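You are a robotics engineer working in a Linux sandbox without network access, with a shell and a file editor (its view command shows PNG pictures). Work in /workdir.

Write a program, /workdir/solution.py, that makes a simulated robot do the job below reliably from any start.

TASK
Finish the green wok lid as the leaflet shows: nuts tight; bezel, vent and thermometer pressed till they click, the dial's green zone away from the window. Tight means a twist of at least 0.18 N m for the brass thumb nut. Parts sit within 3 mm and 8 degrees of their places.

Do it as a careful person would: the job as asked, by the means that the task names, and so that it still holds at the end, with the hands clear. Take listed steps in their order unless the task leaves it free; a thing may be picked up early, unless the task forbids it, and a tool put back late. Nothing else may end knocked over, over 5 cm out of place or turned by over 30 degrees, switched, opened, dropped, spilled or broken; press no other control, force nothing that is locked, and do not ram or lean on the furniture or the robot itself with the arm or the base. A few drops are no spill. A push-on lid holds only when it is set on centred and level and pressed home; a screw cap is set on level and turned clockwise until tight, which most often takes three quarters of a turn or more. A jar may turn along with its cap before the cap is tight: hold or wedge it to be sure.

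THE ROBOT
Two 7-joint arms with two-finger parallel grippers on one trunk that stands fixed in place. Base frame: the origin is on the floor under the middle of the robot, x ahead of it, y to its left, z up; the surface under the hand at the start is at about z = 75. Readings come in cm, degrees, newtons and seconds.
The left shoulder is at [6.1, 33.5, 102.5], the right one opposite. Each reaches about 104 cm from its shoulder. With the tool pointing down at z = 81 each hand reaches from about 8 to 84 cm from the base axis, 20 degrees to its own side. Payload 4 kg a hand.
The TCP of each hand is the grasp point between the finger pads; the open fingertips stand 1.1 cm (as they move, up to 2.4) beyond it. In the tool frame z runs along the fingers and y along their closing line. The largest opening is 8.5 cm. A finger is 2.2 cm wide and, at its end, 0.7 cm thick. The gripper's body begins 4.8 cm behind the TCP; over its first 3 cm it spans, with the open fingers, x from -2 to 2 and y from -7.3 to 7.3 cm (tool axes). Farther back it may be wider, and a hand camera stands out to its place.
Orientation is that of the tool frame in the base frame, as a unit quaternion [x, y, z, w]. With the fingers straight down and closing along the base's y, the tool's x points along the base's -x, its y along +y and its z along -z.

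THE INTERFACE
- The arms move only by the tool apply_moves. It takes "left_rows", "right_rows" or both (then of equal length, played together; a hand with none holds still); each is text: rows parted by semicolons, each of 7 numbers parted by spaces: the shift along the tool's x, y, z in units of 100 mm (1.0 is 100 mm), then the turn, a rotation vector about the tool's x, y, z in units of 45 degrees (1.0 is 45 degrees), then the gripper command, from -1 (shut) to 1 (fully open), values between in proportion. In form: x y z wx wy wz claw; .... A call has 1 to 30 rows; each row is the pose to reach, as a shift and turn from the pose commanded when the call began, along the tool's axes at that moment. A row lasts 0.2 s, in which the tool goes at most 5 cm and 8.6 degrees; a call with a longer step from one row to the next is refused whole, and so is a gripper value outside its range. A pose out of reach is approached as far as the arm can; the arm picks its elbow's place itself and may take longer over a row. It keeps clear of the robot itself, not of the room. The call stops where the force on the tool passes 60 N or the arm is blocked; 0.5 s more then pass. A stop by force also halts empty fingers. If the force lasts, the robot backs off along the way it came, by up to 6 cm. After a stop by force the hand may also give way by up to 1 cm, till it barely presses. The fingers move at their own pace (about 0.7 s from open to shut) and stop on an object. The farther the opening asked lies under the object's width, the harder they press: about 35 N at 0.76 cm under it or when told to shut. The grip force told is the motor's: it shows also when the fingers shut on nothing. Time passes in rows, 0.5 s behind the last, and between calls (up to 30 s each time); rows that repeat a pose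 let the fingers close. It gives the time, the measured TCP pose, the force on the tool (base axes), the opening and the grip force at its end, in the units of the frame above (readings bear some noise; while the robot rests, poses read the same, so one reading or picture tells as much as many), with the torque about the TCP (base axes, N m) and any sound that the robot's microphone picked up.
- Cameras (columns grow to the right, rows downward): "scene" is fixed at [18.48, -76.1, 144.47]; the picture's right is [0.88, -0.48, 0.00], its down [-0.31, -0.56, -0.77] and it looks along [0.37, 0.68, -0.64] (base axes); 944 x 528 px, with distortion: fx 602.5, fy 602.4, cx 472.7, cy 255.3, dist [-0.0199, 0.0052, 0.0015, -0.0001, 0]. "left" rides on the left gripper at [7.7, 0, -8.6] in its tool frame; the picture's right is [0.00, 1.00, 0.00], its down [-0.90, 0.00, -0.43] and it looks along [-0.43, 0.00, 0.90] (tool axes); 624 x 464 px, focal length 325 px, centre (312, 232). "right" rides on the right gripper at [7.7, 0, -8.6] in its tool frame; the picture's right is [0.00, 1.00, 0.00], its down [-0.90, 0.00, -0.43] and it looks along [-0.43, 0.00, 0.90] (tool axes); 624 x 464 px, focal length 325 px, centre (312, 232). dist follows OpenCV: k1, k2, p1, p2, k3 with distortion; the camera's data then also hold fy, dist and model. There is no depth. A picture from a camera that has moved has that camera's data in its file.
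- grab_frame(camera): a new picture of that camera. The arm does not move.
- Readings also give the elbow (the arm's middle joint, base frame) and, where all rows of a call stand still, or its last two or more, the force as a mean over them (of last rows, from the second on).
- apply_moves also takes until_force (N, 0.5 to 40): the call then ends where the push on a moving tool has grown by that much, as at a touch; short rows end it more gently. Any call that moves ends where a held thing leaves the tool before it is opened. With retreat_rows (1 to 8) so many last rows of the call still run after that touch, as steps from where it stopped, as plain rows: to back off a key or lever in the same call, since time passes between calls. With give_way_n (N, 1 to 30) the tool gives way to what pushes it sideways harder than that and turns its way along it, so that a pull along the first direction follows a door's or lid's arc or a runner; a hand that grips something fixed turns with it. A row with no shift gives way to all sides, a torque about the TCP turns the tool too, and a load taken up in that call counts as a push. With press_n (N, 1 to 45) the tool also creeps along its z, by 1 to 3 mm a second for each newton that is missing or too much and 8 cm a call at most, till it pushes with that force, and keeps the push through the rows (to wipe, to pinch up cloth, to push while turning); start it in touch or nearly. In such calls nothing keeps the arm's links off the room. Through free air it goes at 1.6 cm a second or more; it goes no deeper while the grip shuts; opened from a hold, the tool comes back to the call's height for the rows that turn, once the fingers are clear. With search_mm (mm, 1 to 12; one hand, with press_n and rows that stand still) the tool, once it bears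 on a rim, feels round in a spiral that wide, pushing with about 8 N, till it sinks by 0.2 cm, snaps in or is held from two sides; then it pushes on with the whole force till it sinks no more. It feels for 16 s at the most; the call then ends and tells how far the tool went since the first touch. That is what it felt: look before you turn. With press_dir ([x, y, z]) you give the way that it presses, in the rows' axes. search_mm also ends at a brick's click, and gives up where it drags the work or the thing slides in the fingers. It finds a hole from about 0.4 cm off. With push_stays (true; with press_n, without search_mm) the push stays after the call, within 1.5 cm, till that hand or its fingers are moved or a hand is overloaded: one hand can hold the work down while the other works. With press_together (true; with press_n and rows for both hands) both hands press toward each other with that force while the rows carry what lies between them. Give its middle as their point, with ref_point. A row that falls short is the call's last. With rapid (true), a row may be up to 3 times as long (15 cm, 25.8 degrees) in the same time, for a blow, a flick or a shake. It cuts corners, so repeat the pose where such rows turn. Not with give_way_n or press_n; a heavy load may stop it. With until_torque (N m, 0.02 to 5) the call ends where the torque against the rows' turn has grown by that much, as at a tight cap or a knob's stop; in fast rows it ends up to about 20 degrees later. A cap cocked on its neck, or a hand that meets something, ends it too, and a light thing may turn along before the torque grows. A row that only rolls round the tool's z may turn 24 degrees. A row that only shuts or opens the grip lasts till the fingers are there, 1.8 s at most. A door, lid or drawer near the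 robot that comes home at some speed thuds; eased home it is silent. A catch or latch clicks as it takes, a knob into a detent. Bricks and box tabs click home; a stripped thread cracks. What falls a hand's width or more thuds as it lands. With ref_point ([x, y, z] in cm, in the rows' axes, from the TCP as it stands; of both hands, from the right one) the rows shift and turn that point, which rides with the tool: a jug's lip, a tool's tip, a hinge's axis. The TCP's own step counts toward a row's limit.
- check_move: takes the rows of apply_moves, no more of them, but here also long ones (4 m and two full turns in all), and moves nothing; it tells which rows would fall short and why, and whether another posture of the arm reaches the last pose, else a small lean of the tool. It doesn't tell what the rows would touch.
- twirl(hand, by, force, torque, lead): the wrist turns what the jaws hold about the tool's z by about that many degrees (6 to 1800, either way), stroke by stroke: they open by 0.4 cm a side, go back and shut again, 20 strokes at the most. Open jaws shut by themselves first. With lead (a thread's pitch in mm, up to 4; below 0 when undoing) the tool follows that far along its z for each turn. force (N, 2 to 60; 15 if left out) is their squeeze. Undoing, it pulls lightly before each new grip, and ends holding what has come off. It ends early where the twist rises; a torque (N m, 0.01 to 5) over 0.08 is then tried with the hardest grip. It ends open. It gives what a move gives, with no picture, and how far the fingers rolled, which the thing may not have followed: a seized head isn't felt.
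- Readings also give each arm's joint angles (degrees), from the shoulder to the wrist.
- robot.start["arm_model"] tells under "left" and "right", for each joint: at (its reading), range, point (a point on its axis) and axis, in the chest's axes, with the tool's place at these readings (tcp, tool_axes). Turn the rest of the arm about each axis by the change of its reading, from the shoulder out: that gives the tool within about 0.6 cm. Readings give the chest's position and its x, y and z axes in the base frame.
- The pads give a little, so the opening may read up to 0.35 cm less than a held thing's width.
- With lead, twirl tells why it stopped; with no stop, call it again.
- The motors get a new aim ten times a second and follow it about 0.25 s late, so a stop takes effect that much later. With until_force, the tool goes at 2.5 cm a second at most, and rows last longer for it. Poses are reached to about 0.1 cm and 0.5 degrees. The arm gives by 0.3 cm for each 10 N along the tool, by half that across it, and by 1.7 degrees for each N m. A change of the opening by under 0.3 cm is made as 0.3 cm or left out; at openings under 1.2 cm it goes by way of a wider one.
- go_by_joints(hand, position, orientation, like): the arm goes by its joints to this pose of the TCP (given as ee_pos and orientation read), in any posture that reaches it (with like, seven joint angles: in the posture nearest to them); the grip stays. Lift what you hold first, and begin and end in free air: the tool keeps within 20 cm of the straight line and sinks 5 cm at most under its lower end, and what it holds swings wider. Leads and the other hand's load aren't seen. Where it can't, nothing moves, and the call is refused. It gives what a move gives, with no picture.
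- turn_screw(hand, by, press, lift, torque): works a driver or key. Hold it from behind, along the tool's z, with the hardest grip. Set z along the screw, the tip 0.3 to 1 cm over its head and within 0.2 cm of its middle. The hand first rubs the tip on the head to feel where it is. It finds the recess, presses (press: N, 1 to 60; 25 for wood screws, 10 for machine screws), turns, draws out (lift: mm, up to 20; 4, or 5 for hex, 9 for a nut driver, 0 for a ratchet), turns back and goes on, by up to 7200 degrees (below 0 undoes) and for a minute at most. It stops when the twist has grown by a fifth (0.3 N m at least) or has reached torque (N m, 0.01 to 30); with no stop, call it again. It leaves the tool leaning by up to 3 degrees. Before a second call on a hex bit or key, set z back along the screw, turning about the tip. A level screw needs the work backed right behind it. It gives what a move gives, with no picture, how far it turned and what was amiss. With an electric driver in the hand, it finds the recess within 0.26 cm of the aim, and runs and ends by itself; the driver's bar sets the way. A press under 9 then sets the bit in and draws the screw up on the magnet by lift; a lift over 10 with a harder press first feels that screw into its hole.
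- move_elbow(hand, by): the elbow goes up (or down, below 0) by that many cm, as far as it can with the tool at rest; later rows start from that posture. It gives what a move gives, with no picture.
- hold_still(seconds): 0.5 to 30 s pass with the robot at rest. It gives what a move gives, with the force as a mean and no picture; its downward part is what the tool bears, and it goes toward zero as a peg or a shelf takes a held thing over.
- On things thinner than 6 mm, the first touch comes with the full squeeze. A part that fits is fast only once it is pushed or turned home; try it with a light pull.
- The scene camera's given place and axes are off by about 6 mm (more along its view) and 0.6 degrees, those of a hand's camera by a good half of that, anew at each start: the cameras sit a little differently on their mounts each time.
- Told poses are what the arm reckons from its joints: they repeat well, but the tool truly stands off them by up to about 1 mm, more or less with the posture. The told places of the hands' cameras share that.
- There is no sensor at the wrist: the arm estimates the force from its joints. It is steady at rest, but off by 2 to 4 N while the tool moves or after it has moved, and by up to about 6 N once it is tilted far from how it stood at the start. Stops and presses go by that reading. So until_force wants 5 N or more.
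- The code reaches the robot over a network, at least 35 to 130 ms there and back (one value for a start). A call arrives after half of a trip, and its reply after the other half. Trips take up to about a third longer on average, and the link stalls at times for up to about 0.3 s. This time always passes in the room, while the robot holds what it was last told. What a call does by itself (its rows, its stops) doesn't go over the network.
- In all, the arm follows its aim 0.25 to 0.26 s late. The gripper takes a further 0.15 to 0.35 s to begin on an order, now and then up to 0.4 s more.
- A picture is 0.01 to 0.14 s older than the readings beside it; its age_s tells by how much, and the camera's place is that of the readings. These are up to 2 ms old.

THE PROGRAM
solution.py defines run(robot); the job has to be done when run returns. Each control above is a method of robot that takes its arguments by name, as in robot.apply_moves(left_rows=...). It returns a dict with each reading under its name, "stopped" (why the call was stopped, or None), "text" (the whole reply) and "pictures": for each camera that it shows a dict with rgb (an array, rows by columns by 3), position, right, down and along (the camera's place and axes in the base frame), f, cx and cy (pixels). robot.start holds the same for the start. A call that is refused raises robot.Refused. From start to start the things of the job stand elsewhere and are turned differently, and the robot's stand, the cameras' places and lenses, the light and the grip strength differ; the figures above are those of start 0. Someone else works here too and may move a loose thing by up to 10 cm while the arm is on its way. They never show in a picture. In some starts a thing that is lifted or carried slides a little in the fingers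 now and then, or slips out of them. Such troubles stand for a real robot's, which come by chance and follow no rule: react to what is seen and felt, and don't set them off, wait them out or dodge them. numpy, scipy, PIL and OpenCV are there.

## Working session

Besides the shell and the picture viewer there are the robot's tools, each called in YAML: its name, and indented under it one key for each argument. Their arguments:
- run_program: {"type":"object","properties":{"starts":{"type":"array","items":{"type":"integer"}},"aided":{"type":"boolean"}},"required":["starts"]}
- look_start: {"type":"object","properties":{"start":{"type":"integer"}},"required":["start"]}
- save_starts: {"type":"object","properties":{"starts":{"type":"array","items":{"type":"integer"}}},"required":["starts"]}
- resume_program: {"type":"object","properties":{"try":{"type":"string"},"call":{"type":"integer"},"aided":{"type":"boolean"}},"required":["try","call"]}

Start 0 reads:
time: 0.0
left_ee_pos: [44.63, 10.87, 105.31]
left_orientation: [0.0, 1.0, 0.0, -0.001]
left_contact_force: [0.0, 0.0, 0.0]
left_torque: [0.0, 0.0, 0.0]
left_opening: 8.51
left_grasp_force: 0.0
left_joint angles: [7.4, 22.4, -33.3, 81.1, 12.2, 80.2, 139.2]
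left_elbow: [21.6, 31.6, 141.49]
right_ee_pos: [42.58, -17.4, 106.17]
right_orientation: [0.0, 1.0, 0.0, 0.0]
right_contact_force: [0.0, 0.0, 0.0]
right_torque: [0.0, 0.0, 0.0]
right_opening: 8.51
right_grasp_force: 0.1
right_joint angles: [-10.8, 17.5, -45.5, 88.5, 12.6, 79.3, 144.3]
right_elbow: [17.91, -35.99, 142.79]
chest position: [0.01, -0.01, 102.47]
chest axes: [[1.0, 0.0004, 0.0], [-0.0004, 1.0, 0.0], [0.0, 0.0, 1.0]]
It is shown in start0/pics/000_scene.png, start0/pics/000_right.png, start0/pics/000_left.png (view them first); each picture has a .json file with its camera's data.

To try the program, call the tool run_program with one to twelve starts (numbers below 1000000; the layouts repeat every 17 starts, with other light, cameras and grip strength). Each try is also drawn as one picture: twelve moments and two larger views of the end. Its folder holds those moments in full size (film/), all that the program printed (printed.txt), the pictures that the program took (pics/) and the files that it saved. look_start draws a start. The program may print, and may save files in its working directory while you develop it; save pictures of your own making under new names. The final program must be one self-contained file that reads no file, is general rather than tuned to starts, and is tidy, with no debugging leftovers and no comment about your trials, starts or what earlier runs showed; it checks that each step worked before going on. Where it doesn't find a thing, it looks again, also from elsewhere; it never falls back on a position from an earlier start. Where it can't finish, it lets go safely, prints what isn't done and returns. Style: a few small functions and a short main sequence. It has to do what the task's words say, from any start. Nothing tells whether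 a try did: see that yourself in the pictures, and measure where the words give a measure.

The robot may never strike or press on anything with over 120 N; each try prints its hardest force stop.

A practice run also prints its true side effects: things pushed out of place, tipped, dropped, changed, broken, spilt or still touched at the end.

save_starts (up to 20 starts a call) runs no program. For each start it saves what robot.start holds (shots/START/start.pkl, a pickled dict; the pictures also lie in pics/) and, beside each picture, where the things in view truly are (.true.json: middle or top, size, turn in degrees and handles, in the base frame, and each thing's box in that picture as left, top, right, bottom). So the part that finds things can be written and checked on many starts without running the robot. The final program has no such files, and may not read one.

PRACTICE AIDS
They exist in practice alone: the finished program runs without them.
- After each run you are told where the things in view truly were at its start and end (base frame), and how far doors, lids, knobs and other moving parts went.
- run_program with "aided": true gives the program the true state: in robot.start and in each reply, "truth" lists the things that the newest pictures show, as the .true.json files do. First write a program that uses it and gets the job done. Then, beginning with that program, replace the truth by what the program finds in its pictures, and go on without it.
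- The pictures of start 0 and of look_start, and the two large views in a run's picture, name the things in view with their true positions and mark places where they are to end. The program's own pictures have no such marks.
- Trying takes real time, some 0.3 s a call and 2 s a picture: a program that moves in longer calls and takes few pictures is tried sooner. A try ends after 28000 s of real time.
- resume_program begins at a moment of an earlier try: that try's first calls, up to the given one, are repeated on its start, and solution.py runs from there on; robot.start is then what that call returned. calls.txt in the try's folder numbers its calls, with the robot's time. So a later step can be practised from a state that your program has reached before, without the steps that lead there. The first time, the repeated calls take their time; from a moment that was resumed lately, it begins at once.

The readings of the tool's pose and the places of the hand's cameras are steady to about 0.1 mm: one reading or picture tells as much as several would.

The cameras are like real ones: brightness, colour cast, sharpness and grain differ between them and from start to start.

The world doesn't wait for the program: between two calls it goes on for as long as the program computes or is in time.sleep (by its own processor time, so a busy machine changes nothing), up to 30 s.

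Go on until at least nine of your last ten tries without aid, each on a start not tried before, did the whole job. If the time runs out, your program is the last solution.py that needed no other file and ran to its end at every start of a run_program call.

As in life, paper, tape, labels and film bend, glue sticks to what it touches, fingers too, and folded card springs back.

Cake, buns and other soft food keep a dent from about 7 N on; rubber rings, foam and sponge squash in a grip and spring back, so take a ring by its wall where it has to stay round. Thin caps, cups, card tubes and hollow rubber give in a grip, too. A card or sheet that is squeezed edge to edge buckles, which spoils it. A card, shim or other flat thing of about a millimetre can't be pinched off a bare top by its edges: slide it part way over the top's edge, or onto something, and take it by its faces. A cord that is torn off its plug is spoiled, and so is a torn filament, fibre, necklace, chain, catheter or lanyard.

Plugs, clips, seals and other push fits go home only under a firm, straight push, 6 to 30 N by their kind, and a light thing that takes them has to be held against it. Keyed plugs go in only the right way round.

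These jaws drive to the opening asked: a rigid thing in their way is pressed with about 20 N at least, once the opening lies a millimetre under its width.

```bash
cd /workdir; ls -laR . | head -50; cat start0/pics/*.json; nproc; free -g; python3 -V; pip list 2>/dev/null
```

```text
.:
total 16
drwxr-xr-x  4 agent agent 4096 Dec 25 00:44 .
drwxr-xr-x 22 root  root  4096 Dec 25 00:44 ..
drwxr-xr-x  2 agent agent 4096 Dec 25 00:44 pics
drwxr-xr-x  3 agent agent 4096 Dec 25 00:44 start0

./pics:
total 8
drwxr-xr-x 2 agent agent 4096 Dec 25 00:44 .
drwxr-xr-x 4 agent agent 4096 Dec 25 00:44 ..

./start0:
total 12
drwxr-xr-x 3 agent agent 4096 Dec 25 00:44 .
drwxr-xr-x 4 agent agent 4096 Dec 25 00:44 ..
drwxr-xr-x 2 agent agent 4096 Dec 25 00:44 pics

./start0/pics:
total 1428
drwxr-xr-x 2 agent agent   4096 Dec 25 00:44 .
drwxr-xr-x 3 agent agent   4096 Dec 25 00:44 ..
-rw-r--r-- 1 agent agent    189 Jan  1  1970 000_left.json
-rw-r--r-- 1 agent agent 380431 Jan  1  1970 000_left.png
-rw-r--r-- 1 agent agent    189 Jan  1  1970 000_right.json
-rw-r--r-- 1 agent agent 384695 Jan  1  1970 000_right.png
-rw-r--r-- 1 agent agent    272 Jan  1  1970 000_scene.json
-rw-r--r-- 1 agent agent 672234 Jan  1  1970 000_scene.png
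{"position": [36.92, 10.9, 113.91], "right": [0.0015, 1.0, 0.0014], "down": [0.903, -0.002, 0.4297], "along": [0.4297, 0.0006, -0.903], "f": 324.8, "cx": 312.0, "cy": 232.0, "age_s": 0.042}{"position": [34.9, -17.4, 114.7], "right": [0.0017, 1.0, 0.0015], "down": [0.9024, -0.0022, 0.431], "along": [0.431, 0.0006, -0.9024], "f": 324.8, "cx": 312.0, "cy": 232.0, "age_s": 0.022}{"position": [18.48, -76.1, 144.47], "right": [0.875, -0.484, 0.0], "down": [-0.3075, -0.556, -0.7722], "along": [0.3738, 0.6757, -0.6354], "f": 602.5, "cx": 472.7, "cy": 255.3, "fy": 602.4, "dist": [-0.0199, 0.0052, 0.0015, -0.0001, 0], "model": "radial", "age_s": 0.103}2
               total        used        free      shared  buff/cache   available
Mem:               3           0           3           0           0           3
Swap:              0           0           0
Python 3.13.15
```

View /workdir/start0/pics/000_scene.png

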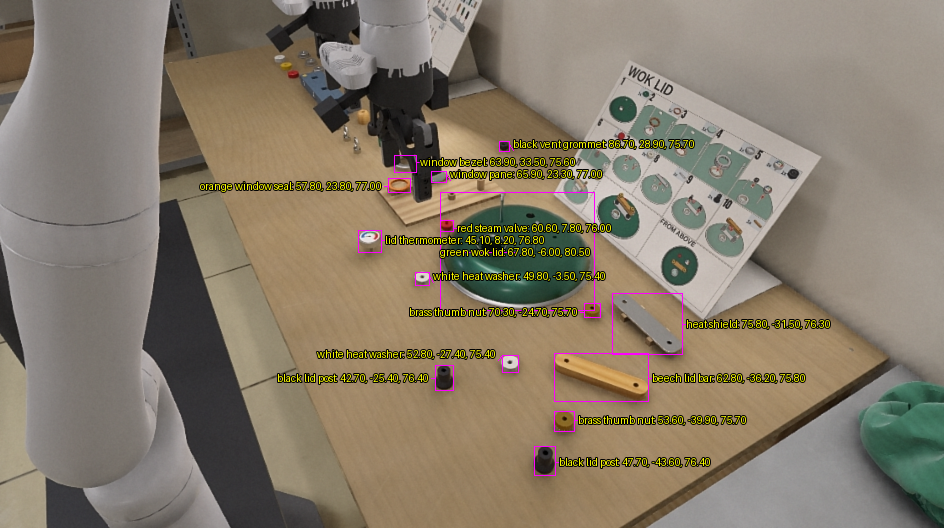

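View /workdir/start0/pics/000_right.png

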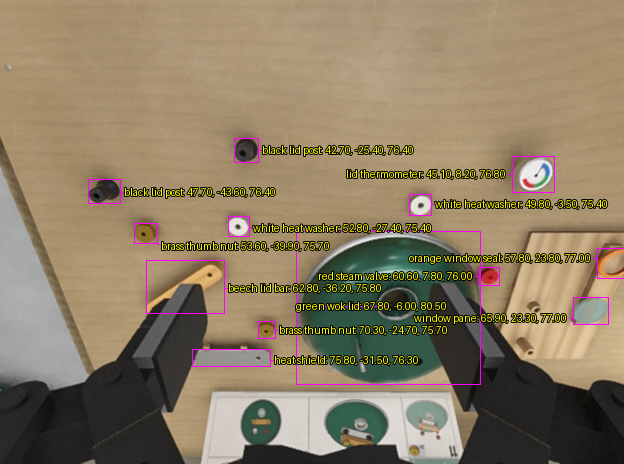

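View /workdir/start0/pics/000_left.png

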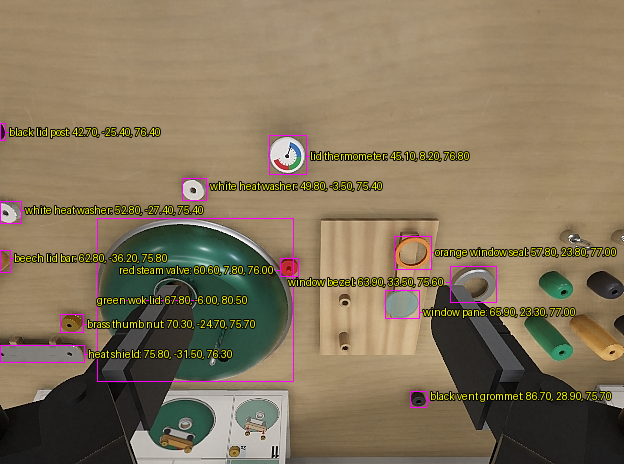

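save_starts:
  starts: [0,1,2,3,4,5,6,7,8,9,10,11,12,13,14,15,16]

```text
shots/0: start.pkl, pics/000_scene.true.json, pics/000_right.true.json, pics/000_left.true.json
shots/1: start.pkl, pics/000_scene.true.json, pics/000_right.true.json, pics/000_left.true.json
shots/2: start.pkl, pics/000_scene.true.json, pics/000_right.true.json, pics/000_left.true.json
shots/3: start.pkl, pics/000_scene.true.json, pics/000_right.true.json, pics/000_left.true.json
shots/4: start.pkl, pics/000_scene.true.json, pics/000_right.true.json, pics/000_left.true.json
shots/5: start.pkl, pics/000_scene.true.json, pics/000_right.true.json, pics/000_left.true.json
shots/6: start.pkl, pics/000_scene.true.json, pics/000_right.true.json, pics/000_left.true.json
shots/7: start.pkl, pics/000_scene.true.json, pics/000_right.true.json, pics/000_left.true.json
shots/8: start.pkl, pics/000_scene.true.json, pics/000_right.true.json, pics/000_left.true.json
shots/9: start.pkl, pics/000_scene.true.json, pics/000_right.true.json, pics/000_left.true.json
shots/10: start.pkl, pics/000_scene.true.json, pics/000_right.true.json, pics/000_left.true.json
shots/11: start.pkl, pics/000_scene.true.json, pics/000_right.true.json, pics/000_left.true.json
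shots/12: start.pkl, pics/000_scene.true.json, pics/000_right.true.json, pics/000_left.true.json
shots/13: start.pkl, pics/000_scene.true.json, pics/000_right.true.json, pics/000_left.true.json
shots/14: start.pkl, pics/000_scene.true.json, pics/000_right.true.json, pics/000_left.true.json
shots/15: start.pkl, pics/000_scene.true.json, pics/000_right.true.json, pics/000_left.true.json
shots/16: start.pkl, pics/000_scene.true.json, pics/000_right.true.json, pics/000_left.true.json
```

```bash
cd /workdir; ls -R shots | head -30; cat shots/0/pics/*scene*.true.json; python3 -c "
import numpy, scipy, cv2, PIL; print(numpy.__version__, scipy.__version__, cv2.__version__, PIL.__version__)"; ls $(python3 -c "import numpy,os;print(os.path.dirname(os.path.dirname(numpy.__file__)))"); which gcc g++ cc
```

```text
shots:
0
1
10
11
12
13
14
15
16
2
3
4
5
6
7
8
9

shots/0:
pics
start.pkl

shots/0/pics:
000_left.json
000_left.png
000_left.true.json
000_right.json
000_right.png
000_right.true.json
{"time_s": 0.0, "things": [{"name": "green wok lid", "centre": [67.8, -6.0, 80.5], "size": [27.7, 27.7, 11.0], "yaw": -88.0, "tilt": 0, "foot_top_z": [75.0, 86.0], "box": [440, 192, 594, 310]}, {"name": "orange window seal", "centre": [57.8, 23.8, 77.0], "size": [4.6, 4.6, 0.5], "yaw": -87.0, "tilt": 0, "foot_top_z": [76.8, 77.3], "box": [388, 178, 410, 192]}, {"name": "window pane", "centre": [65.9, 23.3, 77.0], "size": [4.6, 4.6, 0.5], "yaw": -90.0, "tilt": 0, "foot_top_z": [76.8, 77.3], "box": [431, 171, 446, 182]}, {"name": "heat shield", "centre": [75.8, -31.5, 76.3], "size": [14.0, 3.4, 0.3], "yaw": -90.0, "tilt": 0, "foot_top_z": [76.2, 76.5], "box": [612, 293, 682, 354]}, {"name": "beech lid bar", "centre": [62.8, -36.2, 75.8], "size": [13.8, 2.8, 1.6], "yaw": 125.0, "tilt": 0, "foot_top_z":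 [75.0, 76.6], "box": [554, 353, 648, 401]}, {"name": "white heat washer", "centre": [52.8, -27.4, 75.4], "size": [2.6, 2.5, 0.8], "yaw": 1.0, "tilt": 0, "foot_top_z": [75.0, 75.8], "box": [502, 355, 518, 372]}, {"name": "black lid post", "centre": [42.7, -25.4, 76.4], "size": [2.7, 2.7, 2.8], "yaw": 10.0, "tilt": 0, "foot_top_z": [75.0, 77.8], "box": [435, 365, 453, 390]}, {"name": "white heat washer", "centre": [49.8, -3.5, 75.4], "size": [2.6, 2.5, 0.8], "yaw": -142.0, "tilt": 0, "foot_top_z": [75.0, 75.8], "box": [415, 272, 429, 285]}, {"name": "black lid post", "centre": [47.7, -43.6, 76.4], "size": [2.7, 2.7, 2.8], "yaw": 78.0, "tilt": 0, "foot_top_z": [75.0, 77.8], "box": [534, 446, 555, 475]}, {"name": "window bezel", "centre": [63.9, 33.5, 75.6], "size": [6.0, 6.0, 1.2], "yaw": 136.0, "tilt": 0, "foot_top_z": [75.0, 76.2], "box": [394, 155, 416, 172]}, {"name": "black vent grommet", "centre": [86.7, 28.9, 75.7], "size": [2.4, 2.3, 1.5], "yaw": 127.0, "tilt": 0, "foot_top_z": [75.0, 76.5], "box": [499, 141, 509, 151]}, {"name": "red steam valve", "centre": [60.6, 7.8, 76.0], "size": [2.4, 2.4, 2.0], "yaw": 119.0, "tilt": 180, "foot_top_z": [75.0, 77.0], "box": [440, 220, 453, 231]}, {"name": "lid thermometer", "centre": [45.1, 8.2, 76.8], "size": [4.0, 4.0, 3.6], "yaw": -43.0, "tilt": 0, "foot_top_z": [75.0, 78.6], "box": [358, 230, 381, 252]}, {"name": "brass thumb nut", "centre": [53.6, -39.9, 75.7], "size": [2.6, 2.5, 1.3], "yaw": 85.0, "tilt": 0, "foot_top_z": [75.0, 76.3], "box": [554, 411, 574, 431]}, {"name": "brass thumb nut", "centre": [70.3, -24.7, 75.7], "size": [2.6, 2.5, 1.3], "yaw": 132.0, "tilt": 0, "foot_top_z": [75.0, 76.3], "box": [584, 303, 600, 317]}]}2.3.5 1.16.1 4.12.0 12.3.0
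OpenGL
PIL
__pycache__
absl
absl_py-2.2.2.dist-info
etils
etils-1.12.0.dist-info
fsspec
fsspec-2024.12.0.dist-info
glfw
glfw-2.10.0.dist-info
importlib_resources
importlib_resources-6.4.4.dist-info
mujoco
mujoco-3.10.0.dist-info
mujoco.libs
numpy
numpy-2.3.5.dist-info
numpy.libs
pillow-12.3.0.dist-info
pillow.libs
pyopengl-3.1.10.dist-info
scipy
scipy-1.16.1.dist-info
scipy.libs
typing_extensions-4.15.0.dist-info
typing_extensions.py
zipp
zipp-3.21.0.dist-infowhich: no gcc in (/usr/local/sbin:/usr/local/bin:/usr/sbin:/usr/bin:/sbin:/bin)
which: no g++ in (/usr/local/sbin:/usr/local/bin:/usr/sbin:/usr/bin:/sbin:/bin)
which: no cc in (/usr/local/sbin:/usr/local/bin:/usr/sbin:/usr/bin:/sbin:/bin)
```

```bash
cd /workdir; python3 - <<'E'
import pickle, json, numpy as np
s=pickle.load(open('shots/0/start.pkl','rb'))
for k,v in s.items():
    if k=='pictures':
        for c,p in v.items(): print(c,{a:(b.shape if a=='rgb' else b) for a,b in p.items()})
    else: print(k,':',v)
for i in range(17):
    T={}
    print('--',i)
    seen=set()
    for c in ['scene','left','right']:
        for t in json.load(open(f'shots/{i}/pics/000_{c}.true.json'))['things']:
            key=(t['name'],tuple(t['centre']))
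            if key in seen: continue
            seen.add(key)
            print('  ',t['name'],t['centre'],t['size'],t['yaw'],t['tilt'],t['foot_top_z'], {k:v for k,v in t.items() if k not in ('name','centre','size','yaw','tilt','foot_top_z','box')} or '')
E
```

```text
stopped : None
text : time: 0.0
left_ee_pos: [44.63, 10.87, 105.31]
left_orientation: [0.0, 1.0, 0.0, -0.001]
left_contact_force: [0.0, 0.0, 0.0]
left_torque: [0.0, 0.0, 0.0]
left_opening: 8.51
left_grasp_force: 0.0
left_joint angles: [7.4, 22.4, -33.3, 81.1, 12.2, 80.2, 139.2]
left_elbow: [21.6, 31.6, 141.49]
right_ee_pos: [42.58, -17.4, 106.17]
right_orientation: [0.0, 1.0, 0.0, 0.0]
right_contact_force: [0.0, 0.0, 0.0]
right_torque: [0.0, 0.0, 0.0]
right_opening: 8.51
right_grasp_force: 0.1
right_joint angles: [-10.8, 17.5, -45.5, 88.5, 12.6, 79.3, 144.3]
right_elbow: [17.91, -35.99, 142.79]
chest position: [0.01, -0.01, 102.47]
chest axes: [[1.0, 0.0004, 0.0], [-0.0004, 1.0, 0.0], [0.0, 0.0, 1.0]]
time : 0.0
left_ee_pos : [44.63, 10.87, 105.31]
left_orientation : [0.0, 1.0, 0.0, -0.001]
left_contact_force : [0.0, 0.0, 0.0]
left_torque : [0.0, 0.0, 0.0]
left_opening : 8.51
left_grasp_force : 0.0
left_joint angles : [7.4, 22.4, -33.3, 81.1, 12.2, 80.2, 139.2]
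left_elbow : [21.6, 31.6, 141.49]
right_ee_pos : [42.58, -17.4, 106.17]
right_orientation : [0.0, 1.0, 0.0, 0.0]
right_contact_force : [0.0, 0.0, 0.0]
right_torque : [0.0, 0.0, 0.0]
right_opening : 8.51
right_grasp_force : 0.1
right_joint angles : [-10.8, 17.5, -45.5, 88.5, 12.6, 79.3, 144.3]
right_elbow : [17.91, -35.99, 142.79]
chest position : [0.01, -0.01, 102.47]
chest axes : [[1.0, 0.0004, 0.0], [-0.0004, 1.0, 0.0], [0.0, 0.0, 1.0]]
scene {'position': array([ 18.48, -76.1 , 144.47]), 'right': array([ 0.875, -0.484,  0.   ]), 'down': array([-0.3075, -0.556 , -0.7722]), 'along': array([ 0.3738,  0.6757, -0.6354]), 'f': 602.5, 'cx': 472.7, 'cy': 255.3, 'fy': 602.4, 'dist': array([-0.0199,  0.0052,  0.0015, -0.0001,  0.    ]), 'model': 'radial', 'age_s': 0.103, 'rgb': (528, 944, 3)}
right {'position': array([ 34.9, -17.4, 114.7]), 'right': array([0.0017, 1.    , 0.0015]), 'down': array([ 0.9024, -0.0022,  0.431 ]), 'along': array([ 4.310e-01,  6.000e-04, -9.024e-01]), 'f': 324.8, 'cx': 312.0, 'cy': 232.0, 'age_s': 0.022, 'rgb': (464, 624, 3)}
left {'position': array([ 36.92,  10.9 , 113.91]), 'right': array([0.0015, 1.    , 0.0014]), 'down': array([ 0.903 , -0.002 ,  0.4297]), 'along': array([ 4.297e-01,  6.000e-04, -9.030e-01]), 'f': 324.8, 'cx': 312.0, 'cy': 232.0, 'age_s': 0.042, 'rgb': (464, 624, 3)}
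arm_model : {'left': {'at': [7.45, 22.36, -33.25, 81.11, 12.21, 80.19, 139.22], 'range': [[-175.0, 175.0], [-126.0, 126.0], [-175.0, 175.0], [2.0, 145.0], [-175.0, 175.0], [-117.0, 117.0], [-175.0, 175.0]], 'point': [[6.0, 33.0, -12.84], [6.07, 33.53, 0.0], [14.09, 33.13, 19.46], [21.64, 31.6, 39.04], [36.79, 17.7, 35.61], [44.68, 10.87, 33.79], [44.65, 10.86, 17.04]], 'axis': [[0.0, 0.0, -1.0], [0.1296, 0.9916, 0.0], [0.3773, -0.0493, 0.9248], [0.6112, 0.7635, -0.2086], [0.7458, -0.6438, -0.1714], [0.6534, 0.757, -0.0003], [-0.0009, 0.0004, -1.0]], 'slides': [False, False, False, False, False, False, False], 'tcp': [44.64, 10.87, 2.84], 'tool_axes': [[-1.0, 0.0004, 0.0009], [0.0004, 1.0, 0.0004], [-0.0009, 0.0004, -1.0]]}, 'right': {'at': [-10.79, 17.46, -45.47, 88.46, 12.55, 79.31, 144.28], 'range': [[-175.0, 175.0], [-126.0, 126.0], [-175.0, 175.0], [2.0, 145.0], [-175.0, 175.0], [-117.0, 117.0], [-175.0, 175.0]], 'point': [[6.0, -33.0, -12.84], [5.9, -33.53, 0.0], [11.98, -35.34, 20.07], [17.84, -36.0, 40.27], [34.13, -23.53, 36.56], [42.58, -17.44, 34.61], [42.58, -17.41, 17.86]], 'axis': [[0.0, 0.0, 1.0], [0.1872, 0.9823, 0.0], [-0.2947, 0.0562, -0.9539], [-0.5367, 0.8162, 0.2139], [-0.7983, -0.5733, 0.1846], [-0.5833, 0.8123, 0.0003], [-0.0005, -0.0007, 1.0]], 'slides': [False, False, False, False, False, False, False], 'tcp': [42.59, -17.4, 3.66], 'tool_axes': [[-1.0, 0.0006, -0.0005], [0.0006, 1.0, 0.0007], [0.0005, 0.0007, -1.0]]}}
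-- 0
   green wok lid [67.8, -6.0, 80.5] [27.7, 27.7, 11.0] -88.0 0 [75.0, 86.0] 
   orange window seal [57.8, 23.8, 77.0] [4.6, 4.6, 0.5] -87.0 0 [76.8, 77.3] 
   window pane [65.9, 23.3, 77.0] [4.6, 4.6, 0.5] -90.0 0 [76.8, 77.3] 
   heat shield [75.8, -31.5, 76.3] [14.0, 3.4, 0.3] -90.0 0 [76.2, 76.5] 
   beech lid bar [62.8, -36.2, 75.8] [13.8, 2.8, 1.6] 125.0 0 [75.0, 76.6] 
   white heat washer [52.8, -27.4, 75.4] [2.6, 2.5, 0.8] 1.0 0 [75.0, 75.8] 
   black lid post [42.7, -25.4, 76.4] [2.7, 2.7, 2.8] 10.0 0 [75.0, 77.8] 
   white heat washer [49.8, -3.5, 75.4] [2.6, 2.5, 0.8] -142.0 0 [75.0, 75.8] 
   black lid post [47.7, -43.6, 76.4] [2.7, 2.7, 2.8] 78.0 0 [75.0, 77.8] 
   window bezel [63.9, 33.5, 75.6] [6.0, 6.0, 1.2] 136.0 0 [75.0, 76.2] 
   black vent grommet [86.7, 28.9, 75.7] [2.4, 2.3, 1.5] 127.0 0 [75.0, 76.5] 
   red steam valve [60.6, 7.8, 76.0] [2.4, 2.4, 2.0] 119.0 180 [75.0, 77.0] 
   lid thermometer [45.1, 8.2, 76.8] [4.0, 4.0, 3.6] -43.0 0 [75.0, 78.6] 
   brass thumb nut [53.6, -39.9, 75.7] [2.6, 2.5, 1.3] 85.0 0 [75.0, 76.3] 
   brass thumb nut [70.3, -24.7, 75.7] [2.6, 2.5, 1.3] 132.0 0 [75.0, 76.3] 
-- 1
   green wok lid [60.4, -10.0, 80.5] [27.7, 27.7, 11.0] -89.0 0 [75.0, 86.0] 
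   orange window seal [53.4, 17.9, 77.0] [4.6, 4.6, 0.5] -91.0 0 [76.8, 77.3] 
   window pane [60.2, 18.4, 77.0] [4.6, 4.6, 0.5] -96.0 0 [76.8, 77.3] 
   heat shield [70.8, -36.5, 76.3] [14.0, 3.4, 0.3] -90.0 0 [76.2, 76.5] 
   beech lid bar [61.7, -33.9, 75.8] [13.8, 2.8, 1.6] -81.0 0 [75.0, 76.6] 
   white heat washer [86.3, -39.9, 75.4] [2.6, 2.5, 0.8] 138.0 0 [75.0, 75.8] 
   black lid post [46.1, -42.8, 76.4] [2.7, 2.7, 2.8] -68.0 0 [75.0, 77.8] 
   white heat washer [41.4, -24.1, 75.4] [2.6, 2.5, 0.8] 15.0 0 [75.0, 75.8] 
   black lid post [55.1, -42.7, 76.4] [2.7, 2.7, 2.8] -56.0 0 [75.0, 77.8] 
   window bezel [85.2, 13.5, 75.6] [6.0, 6.0, 1.2] -19.0 0 [75.0, 76.2] 
   black vent grommet [51.8, 11.4, 76.5] [2.4, 2.3, 1.5] -84.0 0 [75.8, 77.3] 
   red steam valve [66.9, 14.8, 76.8] [2.4, 2.4, 2.0] 87.0 0 [75.8, 77.8] 
   lid thermometer [41.9, 24.3, 76.8] [4.0, 4.0, 3.6] -144.0 0 [75.0, 78.6] 
   brass thumb nut [51.1, -31.0, 75.7] [2.6, 2.5, 1.3] 172.0 0 [75.0, 76.3] 
   brass thumb nut [71.9, -47.9, 75.7] [2.6, 2.5, 1.3] 104.0 0 [75.0, 76.3] 
   eye nut [51.3, 39.4, 77.0] [3.2, 1.8, 4.0] -90.0 0 [75.0, 79.0] 
-- 2
   green wok lid [67.2, 2.7, 80.5] [27.7, 27.7, 11.0] -85.0 0 [75.0, 86.0] 
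   orange window seal [58.1, 33.3, 77.0] [4.6, 4.6, 0.5] -90.0 0 [76.8, 77.3] 
   window pane [65.8, 33.6, 77.0] [4.6, 4.6, 0.5] -94.0 0 [76.8, 77.3] 
   heat shield [75.8, -21.5, 76.3] [14.0, 3.4, 0.3] -90.0 0 [76.2, 76.5] 
   beech lid bar [64.7, -17.3, 75.8] [13.8, 2.8, 1.6] -1.0 0 [75.0, 76.6] 
   white heat washer [61.7, -31.0, 75.4] [2.6, 2.5, 0.8] -173.0 0 [75.0, 75.8] 
   black lid post [51.9, -34.5, 76.4] [2.7, 2.7, 2.8] 35.0 0 [75.0, 77.8] 
   white heat washer [74.8, -36.9, 75.4] [2.6, 2.5, 0.8] 40.0 0 [75.0, 75.8] 
   black lid post [59.4, -37.7, 76.4] [2.7, 2.7, 2.8] -51.0 0 [75.0, 77.8] 
   window bezel [77.2, 23.9, 76.2] [6.0, 6.0, 1.2] 93.0 11 [74.8, 77.5] 
   black vent grommet [47.4, 1.3, 75.7] [2.4, 2.3, 1.5] -5.0 0 [75.0, 76.5] 
   red steam valve [59.8, 42.6, 76.0] [2.4, 2.4, 2.0] 88.0 0 [75.0, 77.0] 
   lid thermometer [62.4, 26.9, 77.6] [4.0, 4.0, 3.6] -167.0 0 [75.8, 79.4] 
   brass thumb nut [81.7, -29.3, 75.7] [2.6, 2.5, 1.3] 92.0 0 [75.0, 76.3] 
   brass thumb nut [42.6, -23.8, 75.7] [2.6, 2.5, 1.3] 68.0 0 [75.0, 76.3] 
-- 3
   green wok lid [69.6, -7.7, 80.5] [27.7, 27.7, 11.0] -89.0 0 [75.0, 86.0] 
   orange window seal [63.1, 23.3, 77.0] [4.6, 4.6, 0.5] -90.0 0 [76.8, 77.3] 
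   window pane [70.9, 23.3, 77.0] [4.6, 4.6, 0.5] -90.0 0 [76.8, 77.3] 
   heat shield [80.8, -31.5, 76.3] [14.0, 3.4, 0.3] -90.0 0 [76.2, 76.5] 
   beech lid bar [75.2, -35.0, 75.8] [13.8, 2.8, 1.6] -83.0 0 [75.0, 76.6] 
   white heat washer [50.5, -2.1, 75.4] [2.6, 2.5, 0.8] -153.0 0 [75.0, 75.8] 
   black lid post [49.5, -17.5, 76.4] [2.7, 2.7, 2.8] -24.0 0 [75.0, 77.8] 
   white heat washer [62.4, -36.6, 75.4] [2.6, 2.5, 0.8] -2.0 0 [75.0, 75.8] 
   black lid post [48.6, -25.4, 76.4] [2.7, 2.7, 2.8] -51.0 0 [75.0, 77.8] 
   window bezel [61.4, 31.6, 75.6] [6.0, 6.0, 1.2] -110.0 0 [75.0, 76.2] 
   black vent grommet [79.3, 31.1, 75.7] [2.4, 2.3, 1.5] 37.0 0 [75.0, 76.5] 
   red steam valve [72.8, 15.9, 76.8] [2.4, 2.4, 2.0] -76.0 0 [75.8, 77.8] 
   lid thermometer [43.3, 3.4, 76.8] [4.0, 4.0, 3.6] -150.0 0 [75.0, 78.6] 
   brass thumb nut [63.4, -49.4, 75.7] [2.6, 2.5, 1.3] 170.0 0 [75.0, 76.3] 
   brass thumb nut [69.1, -29.5, 75.7] [2.6, 2.5, 1.3] 28.0 0 [75.0, 76.3] 
   eye nut [61.3, 44.4, 77.0] [3.2, 1.8, 4.0] -90.0 0 [75.0, 79.0] 
-- 4
   green wok lid [66.2, 1.5, 80.5] [27.7, 27.7, 11.0] -84.0 0 [75.0, 86.0] 
   orange window seal [58.8, 28.6, 77.0] [4.6, 4.6, 0.5] -92.0 0 [76.8, 77.3] 
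   window pane [66.1, 28.4, 77.0] [4.6, 4.6, 0.5] -96.0 0 [76.8, 77.3] 
   heat shield [75.8, -26.5, 76.3] [14.0, 3.4, 0.3] -90.0 0 [76.2, 76.5] 
   beech lid bar [73.2, -39.2, 75.8] [13.8, 2.8, 1.6] 156.0 0 [75.0, 76.6] 
   white heat washer [67.5, -17.3, 75.4] [2.6, 2.5, 0.8] 138.0 0 [75.0, 75.8] 
   black lid post [43.5, -5.8, 76.4] [2.7, 2.7, 2.8] -14.0 0 [75.0, 77.8] 
   white heat washer [51.4, -20.8, 75.4] [2.6, 2.5, 0.8] -126.0 0 [75.0, 75.8] 
   black lid post [60.2, -22.2, 76.4] [2.7, 2.7, 2.8] 50.0 0 [75.0, 77.8] 
   window bezel [76.4, 24.6, 76.4] [6.0, 6.0, 1.2] -94.0 0 [75.8, 77.0] 
   black vent grommet [65.7, 36.4, 75.7] [2.4, 2.3, 1.5] 120.0 0 [75.0, 76.5] 
   red steam valve [58.0, 34.0, 76.0] [2.4, 2.4, 2.0] -85.0 0 [75.0, 77.0] 
   lid thermometer [83.1, 33.0, 76.8] [4.0, 4.0, 3.6] -65.0 0 [75.0, 78.6] 
   brass thumb nut [51.1, -41.4, 75.7] [2.6, 2.5, 1.3] 142.0 0 [75.0, 76.3] 
   brass thumb nut [53.9, -34.6, 75.7] [2.6, 2.5, 1.3] 37.0 0 [75.0, 76.3] 
   eye nut [56.3, 49.4, 77.0] [3.2, 1.8, 4.0] -90.0 0 [75.0, 79.0] 
-- 5
   green wok lid [65.9, 7.3, 80.5] [27.7, 27.7, 11.0] -92.0 0 [75.0, 86.0] 
   orange window seal [58.1, 38.3, 77.0] [4.6, 4.6, 0.5] -90.0 0 [76.8, 77.3] 
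   window pane [65.9, 38.3, 77.0] [4.6, 4.6, 0.5] -90.0 0 [76.8, 77.3] 
   heat shield [75.8, -16.5, 76.3] [14.0, 3.4, 0.3] -90.0 0 [76.2, 76.5] 
   beech lid bar [64.8, -17.9, 75.8] [13.8, 2.8, 1.6] -90.0 0 [75.0, 76.6] 
   white heat washer [49.7, -15.8, 75.4] [2.6, 2.5, 0.8] 165.0 0 [75.0, 75.8] 
   black lid post [48.0, 16.5, 76.4] [2.7, 2.7, 2.8] -155.0 0 [75.0, 77.8] 
   white heat washer [54.9, -20.0, 75.4] [2.6, 2.5, 0.8] 71.0 0 [75.0, 75.8] 
   black lid post [47.0, -4.6, 76.4] [2.7, 2.7, 2.8] -10.0 0 [75.0, 77.8] 
   window bezel [88.8, 40.2, 75.6] [6.0, 6.0, 1.2] 168.0 0 [75.0, 76.2] 
   black vent grommet [46.9, 24.1, 75.7] [2.4, 2.3, 1.5] -114.0 0 [75.0, 76.5] 
   red steam valve [51.0, 41.7, 76.0] [2.4, 2.4, 2.0] -82.0 0 [75.0, 77.0] 
   lid thermometer [75.3, 33.4, 77.6] [4.0, 4.0, 3.6] 177.0 0 [75.8, 79.4] 
   brass thumb nut [38.6, -25.2, 75.7] [2.6, 2.5, 1.3] -132.0 0 [75.0, 76.3] 
   brass thumb nut [62.8, -32.1, 75.7] [2.6, 2.5, 1.3] -178.0 0 [75.0, 76.3] 
   eye nut [56.3, 59.4, 77.0] [3.2, 1.8, 4.0] -90.0 0 [75.0, 79.0] 
-- 6
   green wok lid [50.7, 1.8, 80.5] [27.7, 27.7, 11.0] -174.0 0 [75.0, 86.0] 
   orange window seal [58.1, 33.3, 77.0] [4.6, 4.6, 0.5] -90.0 0 [76.8, 77.3] 
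   window pane [66.3, 32.7, 77.0] [4.6, 4.6, 0.5] -89.0 0 [76.8, 77.3] 
   heat shield [75.8, -21.5, 76.3] [14.0, 3.4, 0.3] -90.0 0 [76.2, 76.5] 
   beech lid bar [78.0, -34.3, 75.8] [13.8, 2.8, 1.6] 167.0 0 [75.0, 76.6] 
   white heat washer [53.0, -23.0, 75.4] [2.6, 2.5, 0.8] -7.0 0 [75.0, 75.8] 
   black lid post [76.9, 14.0, 76.4] [2.7, 2.7, 2.8] -155.0 0 [75.0, 77.8] 
   white heat washer [84.4, -24.5, 75.4] [2.6, 2.5, 0.8] -151.0 0 [75.0, 75.8] 
   black lid post [75.8, -11.1, 76.4] [2.7, 2.7, 2.8] 153.0 0 [75.0, 77.8] 
   window bezel [75.1, 30.3, 76.4] [6.0, 6.0, 1.2] 1.0 0 [75.8, 77.0] 
   black vent grommet [64.8, 43.4, 75.7] [2.4, 2.3, 1.5] -125.0 0 [75.0, 76.5] 
   red steam valve [77.5, 3.8, 76.0] [2.4, 2.4, 2.0] -55.0 0 [75.0, 77.0] 
   lid thermometer [74.6, 42.3, 76.8] [4.0, 4.0, 3.6] -13.0 0 [75.0, 78.6] 
   brass thumb nut [68.1, -19.8, 75.7] [2.6, 2.5, 1.3] -71.0 0 [75.0, 76.3] 
   brass thumb nut [60.1, -19.6, 75.7] [2.6, 2.5, 1.3] -34.0 0 [75.0, 76.3] 
   eye nut [56.3, 54.4, 77.0] [3.2, 1.8, 4.0] -90.0 0 [75.0, 79.0] 
-- 7
   green wok lid [49.2, 0.8, 80.5] [27.7, 27.7, 11.0] 92.0 0 [75.0, 86.0] 
   orange window seal [58.1, 33.3, 77.0] [4.6, 4.6, 0.5] -90.0 0 [76.8, 77.3] 
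   window pane [65.2, 33.1, 77.0] [4.6, 4.6, 0.5] -96.0 0 [76.8, 77.3] 
   heat shield [75.3, -21.5, 76.3] [14.0, 3.4, 0.3] -91.0 0 [76.2, 76.5] 
   beech lid bar [68.1, -19.6, 75.8] [13.8, 2.8, 1.6] -93.0 0 [75.0, 76.6] 
   white heat washer [54.9, -23.9, 75.4] [2.6, 2.5, 0.8] -50.0 0 [75.0, 75.8] 
   black lid post [58.6, -34.4, 76.4] [2.7, 2.7, 2.8] 71.0 0 [75.0, 77.8] 
   white heat washer [82.6, -26.4, 75.4] [2.6, 2.5, 0.8] 77.0 0 [75.0, 75.8] 
   black lid post [76.0, 3.0, 76.4] [2.7, 2.7, 2.8] -25.0 0 [75.0, 77.8] 
   window bezel [77.7, 29.7, 76.2] [6.0, 6.0, 1.2] 145.0 12 [74.7, 77.7] 
   black vent grommet [61.8, 41.1, 75.7] [2.4, 2.3, 1.5] 67.0 0 [75.0, 76.5] 
   red steam valve [77.2, 19.8, 76.0] [2.4, 2.4, 2.0] 32.0 0 [75.0, 77.0] 
   lid thermometer [68.7, 8.7, 76.8] [4.0, 4.0, 3.6] -66.0 0 [75.0, 78.6] 
   brass thumb nut [62.9, -23.4, 75.7] [2.6, 2.5, 1.3] 74.0 0 [75.0, 76.3] 
   brass thumb nut [66.5, -1.9, 75.7] [2.6, 2.5, 1.3] 78.0 0 [75.0, 76.3] 
-- 8
   green wok lid [60.3, -11.0, 80.5] [27.7, 27.7, 11.0] -90.0 0 [75.0, 86.0] 
   orange window seal [53.8, 18.1, 77.0] [4.6, 4.6, 0.5] -96.0 0 [76.8, 77.3] 
   window pane [60.9, 17.9, 77.0] [4.6, 4.6, 0.5] -85.0 0 [76.8, 77.3] 
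   heat shield [70.8, -36.5, 76.3] [14.0, 3.4, 0.3] -90.0 0 [76.2, 76.5] 
   beech lid bar [59.2, -50.5, 75.8] [13.8, 2.8, 1.6] 16.0 0 [75.0, 76.6] 
   white heat washer [58.8, -37.6, 75.4] [2.6, 2.5, 0.8] -40.0 0 [75.0, 75.8] 
   black lid post [65.0, -36.3, 76.4] [2.7, 2.7, 2.8] 94.0 0 [75.0, 77.8] 
   white heat washer [75.6, -30.0, 75.4] [2.6, 2.5, 0.8] 166.0 0 [75.0, 75.8] 
   black lid post [36.5, -37.1, 76.4] [2.7, 2.7, 2.8] 157.0 0 [75.0, 77.8] 
   window bezel [65.7, 30.1, 75.6] [6.0, 6.0, 1.2] -94.0 0 [75.0, 76.2] 
   black vent grommet [66.8, 17.9, 76.5] [2.4, 2.3, 1.5] 108.0 0 [75.8, 77.3] 
   red steam valve [52.8, 5.7, 76.0] [2.4, 2.4, 2.0] -26.0 0 [75.0, 77.0] 
   lid thermometer [85.0, 15.3, 76.8] [4.0, 4.0, 3.6] -128.0 0 [75.0, 78.6] 
   brass thumb nut [37.8, -14.2, 75.7] [2.6, 2.5, 1.3] 40.0 0 [75.0, 76.3] 
   brass thumb nut [46.4, -40.4, 75.7] [2.6, 2.5, 1.3] -45.0 0 [75.0, 76.3] 
   eye nut [51.3, 39.4, 77.0] [3.2, 1.8, 4.0] -90.0 0 [75.0, 79.0] 
-- 9
   green wok lid [62.3, -6.2, 80.5] [27.7, 27.7, 11.0] -94.0 0 [75.0, 86.0] 
   orange window seal [53.1, 23.3, 77.0] [4.6, 4.6, 0.5] -90.0 0 [76.8, 77.3] 
   window pane [60.9, 23.3, 77.0] [4.6, 4.6, 0.5] -90.0 0 [76.8, 77.3] 
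   heat shield [70.8, -31.5, 76.3] [14.0, 3.4, 0.3] -90.0 0 [76.2, 76.5] 
   beech lid bar [63.8, -30.5, 75.8] [13.8, 2.8, 1.6] -106.0 0 [75.0, 76.6] 
   white heat washer [54.4, -42.1, 75.4] [2.6, 2.5, 0.8] 39.0 0 [75.0, 75.8] 
   black lid post [41.5, -1.8, 76.4] [2.7, 2.7, 2.8] -133.0 0 [75.0, 77.8] 
   white heat washer [52.8, -26.4, 75.4] [2.6, 2.5, 0.8] -10.0 0 [75.0, 75.8] 
   black lid post [36.6, -13.1, 76.4] [2.7, 2.7, 2.8] 112.0 0 [75.0, 77.8] 
   window bezel [74.3, 22.9, 76.1] [6.0, 6.0, 1.2] -69.0 9 [74.9, 77.2] 
   black vent grommet [45.5, 12.3, 75.7] [2.4, 2.3, 1.5] -155.0 0 [75.0, 76.5] 
   red steam valve [55.6, 29.7, 76.0] [2.4, 2.4, 2.0] 135.0 0 [75.0, 77.0] 
   lid thermometer [73.9, 13.7, 76.8] [4.0, 4.0, 3.6] -57.0 0 [75.0, 78.6] 
   brass thumb nut [47.2, -28.2, 75.7] [2.6, 2.5, 1.3] 57.0 0 [75.0, 76.3] 
   brass thumb nut [59.3, -43.8, 75.7] [2.6, 2.5, 1.3] -72.0 0 [75.0, 76.3] 
   eye nut [51.3, 44.4, 77.0] [3.2, 1.8, 4.0] -90.0 0 [75.0, 79.0] 
-- 10
   green wok lid [60.8, -12.0, 80.5] [27.7, 27.7, 11.0] 180.0 0 [75.0, 86.0] 
   orange window seal [53.4, 17.8, 77.0] [4.6, 4.6, 0.5] -81.0 0 [76.8, 77.3] 
   window pane [61.6, 17.9, 77.0] [4.6, 4.6, 0.5] -100.0 0 [76.8, 77.3] 
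   heat shield [70.8, -36.5, 76.3] [14.0, 3.4, 0.3] -90.0 0 [76.2, 76.5] 
   beech lid bar [60.5, -45.0, 75.8] [13.8, 2.8, 1.6] 113.0 0 [75.0, 76.6] 
   white heat washer [45.9, -34.2, 75.4] [2.6, 2.5, 0.8] -69.0 0 [75.0, 75.8] 
   black lid post [41.9, -40.7, 76.4] [2.7, 2.7, 2.8] -42.0 0 [75.0, 77.8] 
   white heat washer [31.0, -26.5, 75.4] [2.6, 2.5, 0.8] -2.0 0 [75.0, 75.8] 
   black lid post [53.6, -30.8, 76.4] [2.7, 2.7, 2.8] -72.0 0 [75.0, 77.8] 
   window bezel [72.3, 10.5, 76.3] [6.0, 6.0, 1.2] 66.0 14 [74.8, 77.9] 
   black vent grommet [42.9, 1.7, 75.7] [2.4, 2.3, 1.5] -157.0 0 [75.0, 76.5] 
   red steam valve [46.0, 19.4, 76.0] [2.4, 2.4, 2.0] 107.0 0 [75.0, 77.0] 
   lid thermometer [80.2, 24.7, 76.8] [4.0, 4.0, 3.6] -128.0 0 [75.0, 78.6] 
   brass thumb nut [41.8, -23.9, 75.7] [2.6, 2.5, 1.3] -163.0 0 [75.0, 76.3] 
   brass thumb nut [40.8, -47.5, 75.7] [2.6, 2.5, 1.3] -73.0 0 [75.0, 76.3] 
   eye nut [51.3, 39.4, 77.0] [3.2, 1.8, 4.0] -90.0 0 [75.0, 79.0] 
-- 11
   green wok lid [62.5, -7.5, 80.5] [27.7, 27.7, 11.0] -89.0 0 [75.0, 86.0] 
   orange window seal [53.1, 23.3, 77.0] [4.6, 4.6, 0.5] -90.0 0 [76.8, 77.3] 
   window pane [60.9, 23.3, 77.0] [4.6, 4.6, 0.5] -90.0 0 [76.8, 77.3] 
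   heat shield [70.8, -31.5, 76.3] [14.0, 3.4, 0.3] -90.0 0 [76.2, 76.5] 
   beech lid bar [61.8, -43.0, 75.8] [13.8, 2.8, 1.6] 54.0 0 [75.0, 76.6] 
   white heat washer [48.4, -34.4, 75.4] [2.6, 2.5, 0.8] -97.0 0 [75.0, 75.8] 
   black lid post [58.7, -26.1, 76.4] [2.7, 2.7, 2.8] -44.0 0 [75.0, 77.8] 
   white heat washer [30.4, -22.6, 75.4] [2.6, 2.5, 0.8] 35.0 0 [75.0, 75.8] 
   black lid post [58.3, -32.6, 76.4] [2.7, 2.7, 2.8] 112.0 0 [75.0, 77.8] 
   window bezel [81.3, 17.5, 75.6] [6.0, 6.0, 1.2] -11.0 0 [75.0, 76.2] 
   black vent grommet [80.7, 29.8, 75.7] [2.4, 2.3, 1.5] 92.0 0 [75.0, 76.5] 
   red steam valve [52.7, 11.5, 76.0] [2.4, 2.4, 2.0] -70.0 0 [75.0, 77.0] 
   lid thermometer [40.4, 14.7, 76.8] [4.0, 4.0, 3.6] -69.0 0 [75.0, 78.6] 
   brass thumb nut [37.2, -6.5, 75.7] [2.6, 2.5, 1.3] 32.0 0 [75.0, 76.3] 
   brass thumb nut [39.2, -14.7, 75.7] [2.6, 2.5, 1.3] 44.0 0 [75.0, 76.3] 
   eye nut [51.3, 44.4, 77.0] [3.2, 1.8, 4.0] -90.0 0 [75.0, 79.0] 
-- 12
   green wok lid [64.2, 5.0, 80.5] [27.7, 27.7, 11.0] -2.0 0 [75.0, 86.0] 
   orange window seal [58.1, 33.3, 77.0] [4.6, 4.6, 0.5] -90.0 0 [76.8, 77.3] 
   window pane [65.8, 33.4, 77.0] [4.6, 4.6, 0.5] -85.0 0 [76.8, 77.3] 
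   heat shield [75.8, -21.5, 76.3] [14.0, 3.4, 0.3] -90.0 0 [76.2, 76.5] 
   beech lid bar [65.5, -18.0, 75.8] [13.8, 2.8, 1.6] -99.0 0 [75.0, 76.6] 
   white heat washer [57.1, -25.8, 75.4] [2.6, 2.5, 0.8] -80.0 0 [75.0, 75.8] 
   black lid post [53.6, -37.5, 76.4] [2.7, 2.7, 2.8] 125.0 0 [75.0, 77.8] 
   white heat washer [86.4, -18.1, 75.4] [2.6, 2.5, 0.8] 159.0 0 [75.0, 75.8] 
   black lid post [51.3, -31.6, 76.4] [2.7, 2.7, 2.8] -86.0 0 [75.0, 77.8] 
   window bezel [52.6, 43.4, 75.6] [6.0, 6.0, 1.2] 17.0 0 [75.0, 76.2] 
   black vent grommet [50.2, 28.6, 75.7] [2.4, 2.3, 1.5] 104.0 0 [75.0, 76.5] 
   red steam valve [68.1, 42.2, 76.0] [2.4, 2.4, 2.0] 98.0 0 [75.0, 77.0] 
   lid thermometer [62.2, 26.2, 77.6] [4.0, 4.0, 3.6] 144.0 0 [75.8, 79.4] 
   brass thumb nut [57.6, -14.8, 75.7] [2.6, 2.5, 1.3] 165.0 0 [75.0, 76.3] 
   brass thumb nut [73.5, -34.4, 75.7] [2.6, 2.5, 1.3] -170.0 0 [75.0, 76.3] 
   eye nut [56.3, 54.4, 77.0] [3.2, 1.8, 4.0] -90.0 0 [75.0, 79.0] 
-- 13
   green wok lid [60.3, -6.0, 80.5] [27.7, 27.7, 11.0] -90.0 0 [75.0, 86.0] 
   orange window seal [53.1, 23.3, 77.0] [4.6, 4.6, 0.5] -90.0 0 [76.8, 77.3] 
   window pane [60.9, 23.3, 77.0] [4.6, 4.6, 0.5] -90.0 0 [76.8, 77.3] 
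   heat shield [70.8, -31.5, 76.3] [14.0, 3.4, 0.3] -90.0 0 [76.2, 76.5] 
   beech lid bar [62.0, -34.9, 75.8] [13.8, 2.8, 1.6] -107.0 0 [75.0, 76.6] 
   white heat washer [52.2, -33.3, 75.4] [2.6, 2.5, 0.8] -151.0 0 [75.0, 75.8] 
   black lid post [38.8, -4.1, 76.4] [2.7, 2.7, 2.8] -93.0 0 [75.0, 77.8] 
   white heat washer [76.7, -24.1, 75.4] [2.6, 2.5, 0.8] 136.0 0 [75.0, 75.8] 
   black lid post [54.1, -45.6, 76.4] [2.7, 2.7, 2.8] 175.0 0 [75.0, 77.8] 
   window bezel [46.9, 14.7, 76.1] [6.0, 6.0, 1.2] -103.0 10 [74.9, 77.3] 
   black vent grommet [58.7, 10.5, 76.1] [2.4, 2.3, 1.5] 174.0 90 [74.6, 77.6] 
   red steam valve [58.4, 17.8, 76.8] [2.4, 2.4, 2.0] -136.0 0 [75.8, 77.8] 
   lid thermometer [38.2, 14.6, 76.8] [4.0, 4.0, 3.6] -64.0 0 [75.0, 78.6] 
   brass thumb nut [41.7, -23.5, 75.7] [2.6, 2.5, 1.3] 179.0 0 [75.0, 76.3] 
   brass thumb nut [55.1, -26.5, 75.7] [2.6, 2.5, 1.3] -124.0 0 [75.0, 76.3] 
   eye nut [51.3, 44.4, 77.0] [3.2, 1.8, 4.0] -90.0 0 [75.0, 79.0] 
-- 14
   green wok lid [65.3, -6.0, 80.5] [27.7, 27.7, 11.0] -90.0 0 [75.0, 86.0] 
   orange window seal [58.1, 23.3, 77.0] [4.6, 4.6, 0.5] -90.0 0 [76.8, 77.3] 
   window pane [65.9, 23.3, 77.0] [4.6, 4.6, 0.5] -90.0 0 [76.8, 77.3] 
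   heat shield [75.8, -31.5, 76.3] [14.0, 3.4, 0.3] -90.0 0 [76.2, 76.5] 
   beech lid bar [64.8, -36.1, 75.8] [13.8, 2.8, 1.6] -78.0 0 [75.0, 76.6] 
   white heat washer [52.2, -27.8, 75.4] [2.6, 2.5, 0.8] 70.0 0 [75.0, 75.8] 
   black lid post [57.4, -28.2, 76.4] [2.7, 2.7, 2.8] -88.0 0 [75.0, 77.8] 
   white heat washer [44.6, -41.7, 75.4] [2.6, 2.5, 0.8] 112.0 0 [75.0, 75.8] 
   black lid post [46.9, -12.7, 76.4] [2.7, 2.7, 2.8] 74.0 0 [75.0, 77.8] 
   window bezel [73.6, 27.5, 76.3] [6.0, 6.0, 1.2] -165.0 14 [74.8, 77.8] 
   black vent grommet [70.6, 12.5, 76.5] [2.4, 2.3, 1.5] -92.0 0 [75.8, 77.3] 
   red steam valve [48.2, 2.1, 76.0] [2.4, 2.4, 2.0] -55.0 0 [75.0, 77.0] 
   lid thermometer [47.0, 28.9, 76.8] [4.0, 4.0, 3.6] -122.0 0 [75.0, 78.6] 
   brass thumb nut [85.0, -38.7, 75.7] [2.6, 2.5, 1.3] 75.0 0 [75.0, 76.3] 
   brass thumb nut [54.3, -36.4, 75.7] [2.6, 2.5, 1.3] 166.0 0 [75.0, 76.3] 
   eye nut [56.3, 44.4, 77.0] [3.2, 1.8, 4.0] -90.0 0 [75.0, 79.0] 
-- 15
   green wok lid [62.6, -3.0, 80.5] [27.7, 27.7, 11.0] -87.0 0 [75.0, 86.0] 
   orange window seal [53.1, 28.3, 77.0] [4.6, 4.6, 0.5] -90.0 0 [76.8, 77.3] 
   window pane [60.7, 27.8, 77.0] [4.6, 4.6, 0.5] -95.0 0 [76.8, 77.3] 
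   heat shield [70.8, -26.5, 76.3] [14.0, 3.4, 0.3] -90.0 0 [76.2, 76.5] 
   beech lid bar [60.2, -30.5, 75.8] [13.8, 2.8, 1.6] -87.0 0 [75.0, 76.6] 
   white heat washer [80.4, -34.8, 75.4] [2.6, 2.5, 0.8] -153.0 0 [75.0, 75.8] 
   black lid post [54.5, -25.0, 76.4] [2.7, 2.7, 2.8] -88.0 0 [75.0, 77.8] 
   white heat washer [37.6, -18.5, 75.4] [2.6, 2.5, 0.8] 109.0 0 [75.0, 75.8] 
   black lid post [45.3, -24.2, 76.4] [2.7, 2.7, 2.8] 117.0 0 [75.0, 77.8] 
   window bezel [36.6, 30.4, 75.6] [6.0, 6.0, 1.2] -152.0 0 [75.0, 76.2] 
   black vent grommet [39.8, -8.6, 75.7] [2.4, 2.3, 1.5] -162.0 0 [75.0, 76.5] 
   red steam valve [40.9, 8.0, 76.0] [2.4, 2.4, 2.0] -49.0 0 [75.0, 77.0] 
   lid thermometer [40.4, 17.6, 76.8] [4.0, 4.0, 3.6] 160.0 0 [75.0, 78.6] 
   brass thumb nut [63.0, -42.8, 75.7] [2.6, 2.5, 1.3] 66.0 0 [75.0, 76.3] 
   brass thumb nut [31.9, -18.2, 75.7] [2.6, 2.5, 1.3] 101.0 0 [75.0, 76.3] 
-- 16
   green wok lid [60.6, -1.3, 80.5] [27.7, 27.7, 11.0] -95.0 0 [75.0, 86.0] 
   orange window seal [53.1, 28.3, 77.0] [4.6, 4.6, 0.5] -90.0 0 [76.8, 77.3] 
   window pane [60.6, 28.9, 77.0] [4.6, 4.6, 0.5] -94.0 0 [76.8, 77.3] 
   heat shield [70.8, -26.5, 76.3] [14.0, 3.4, 0.3] -90.0 0 [76.2, 76.5] 
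   beech lid bar [62.1, -26.5, 75.8] [13.8, 2.8, 1.6] -81.0 0 [75.0, 76.6] 
   white heat washer [37.1, -25.5, 75.4] [2.6, 2.5, 0.8] -112.0 0 [75.0, 75.8] 
   black lid post [49.8, -37.6, 76.4] [2.7, 2.7, 2.8] 127.0 0 [75.0, 77.8] 
   white heat washer [53.0, -25.0, 75.4] [2.6, 2.5, 0.8] -142.0 0 [75.0, 75.8] 
   black lid post [61.9, -40.9, 76.4] [2.7, 2.7, 2.8] -89.0 0 [75.0, 77.8] 
   window bezel [40.8, 31.1, 75.6] [6.0, 6.0, 1.2] 15.0 0 [75.0, 76.2] 
   black vent grommet [58.3, 19.0, 76.5] [2.4, 2.3, 1.5] 142.0 0 [75.8, 77.3] 
   red steam valve [60.5, 37.1, 76.0] [2.4, 2.4, 2.0] -180.0 0 [75.0, 77.0] 
   lid thermometer [83.6, 18.7, 76.8] [4.0, 4.0, 3.6] -114.0 0 [75.0, 78.6] 
   brass thumb nut [75.9, -22.1, 75.7] [2.6, 2.5, 1.3] -131.0 0 [75.0, 76.3] 
   brass thumb nut [40.3, -2.8, 75.7] [2.6, 2.5, 1.3] 119.0 0 [75.0, 76.3] 
   eye nut [51.3, 49.4, 77.0] [3.2, 1.8, 4.0] -90.0 0 [75.0, 79.0] 
```

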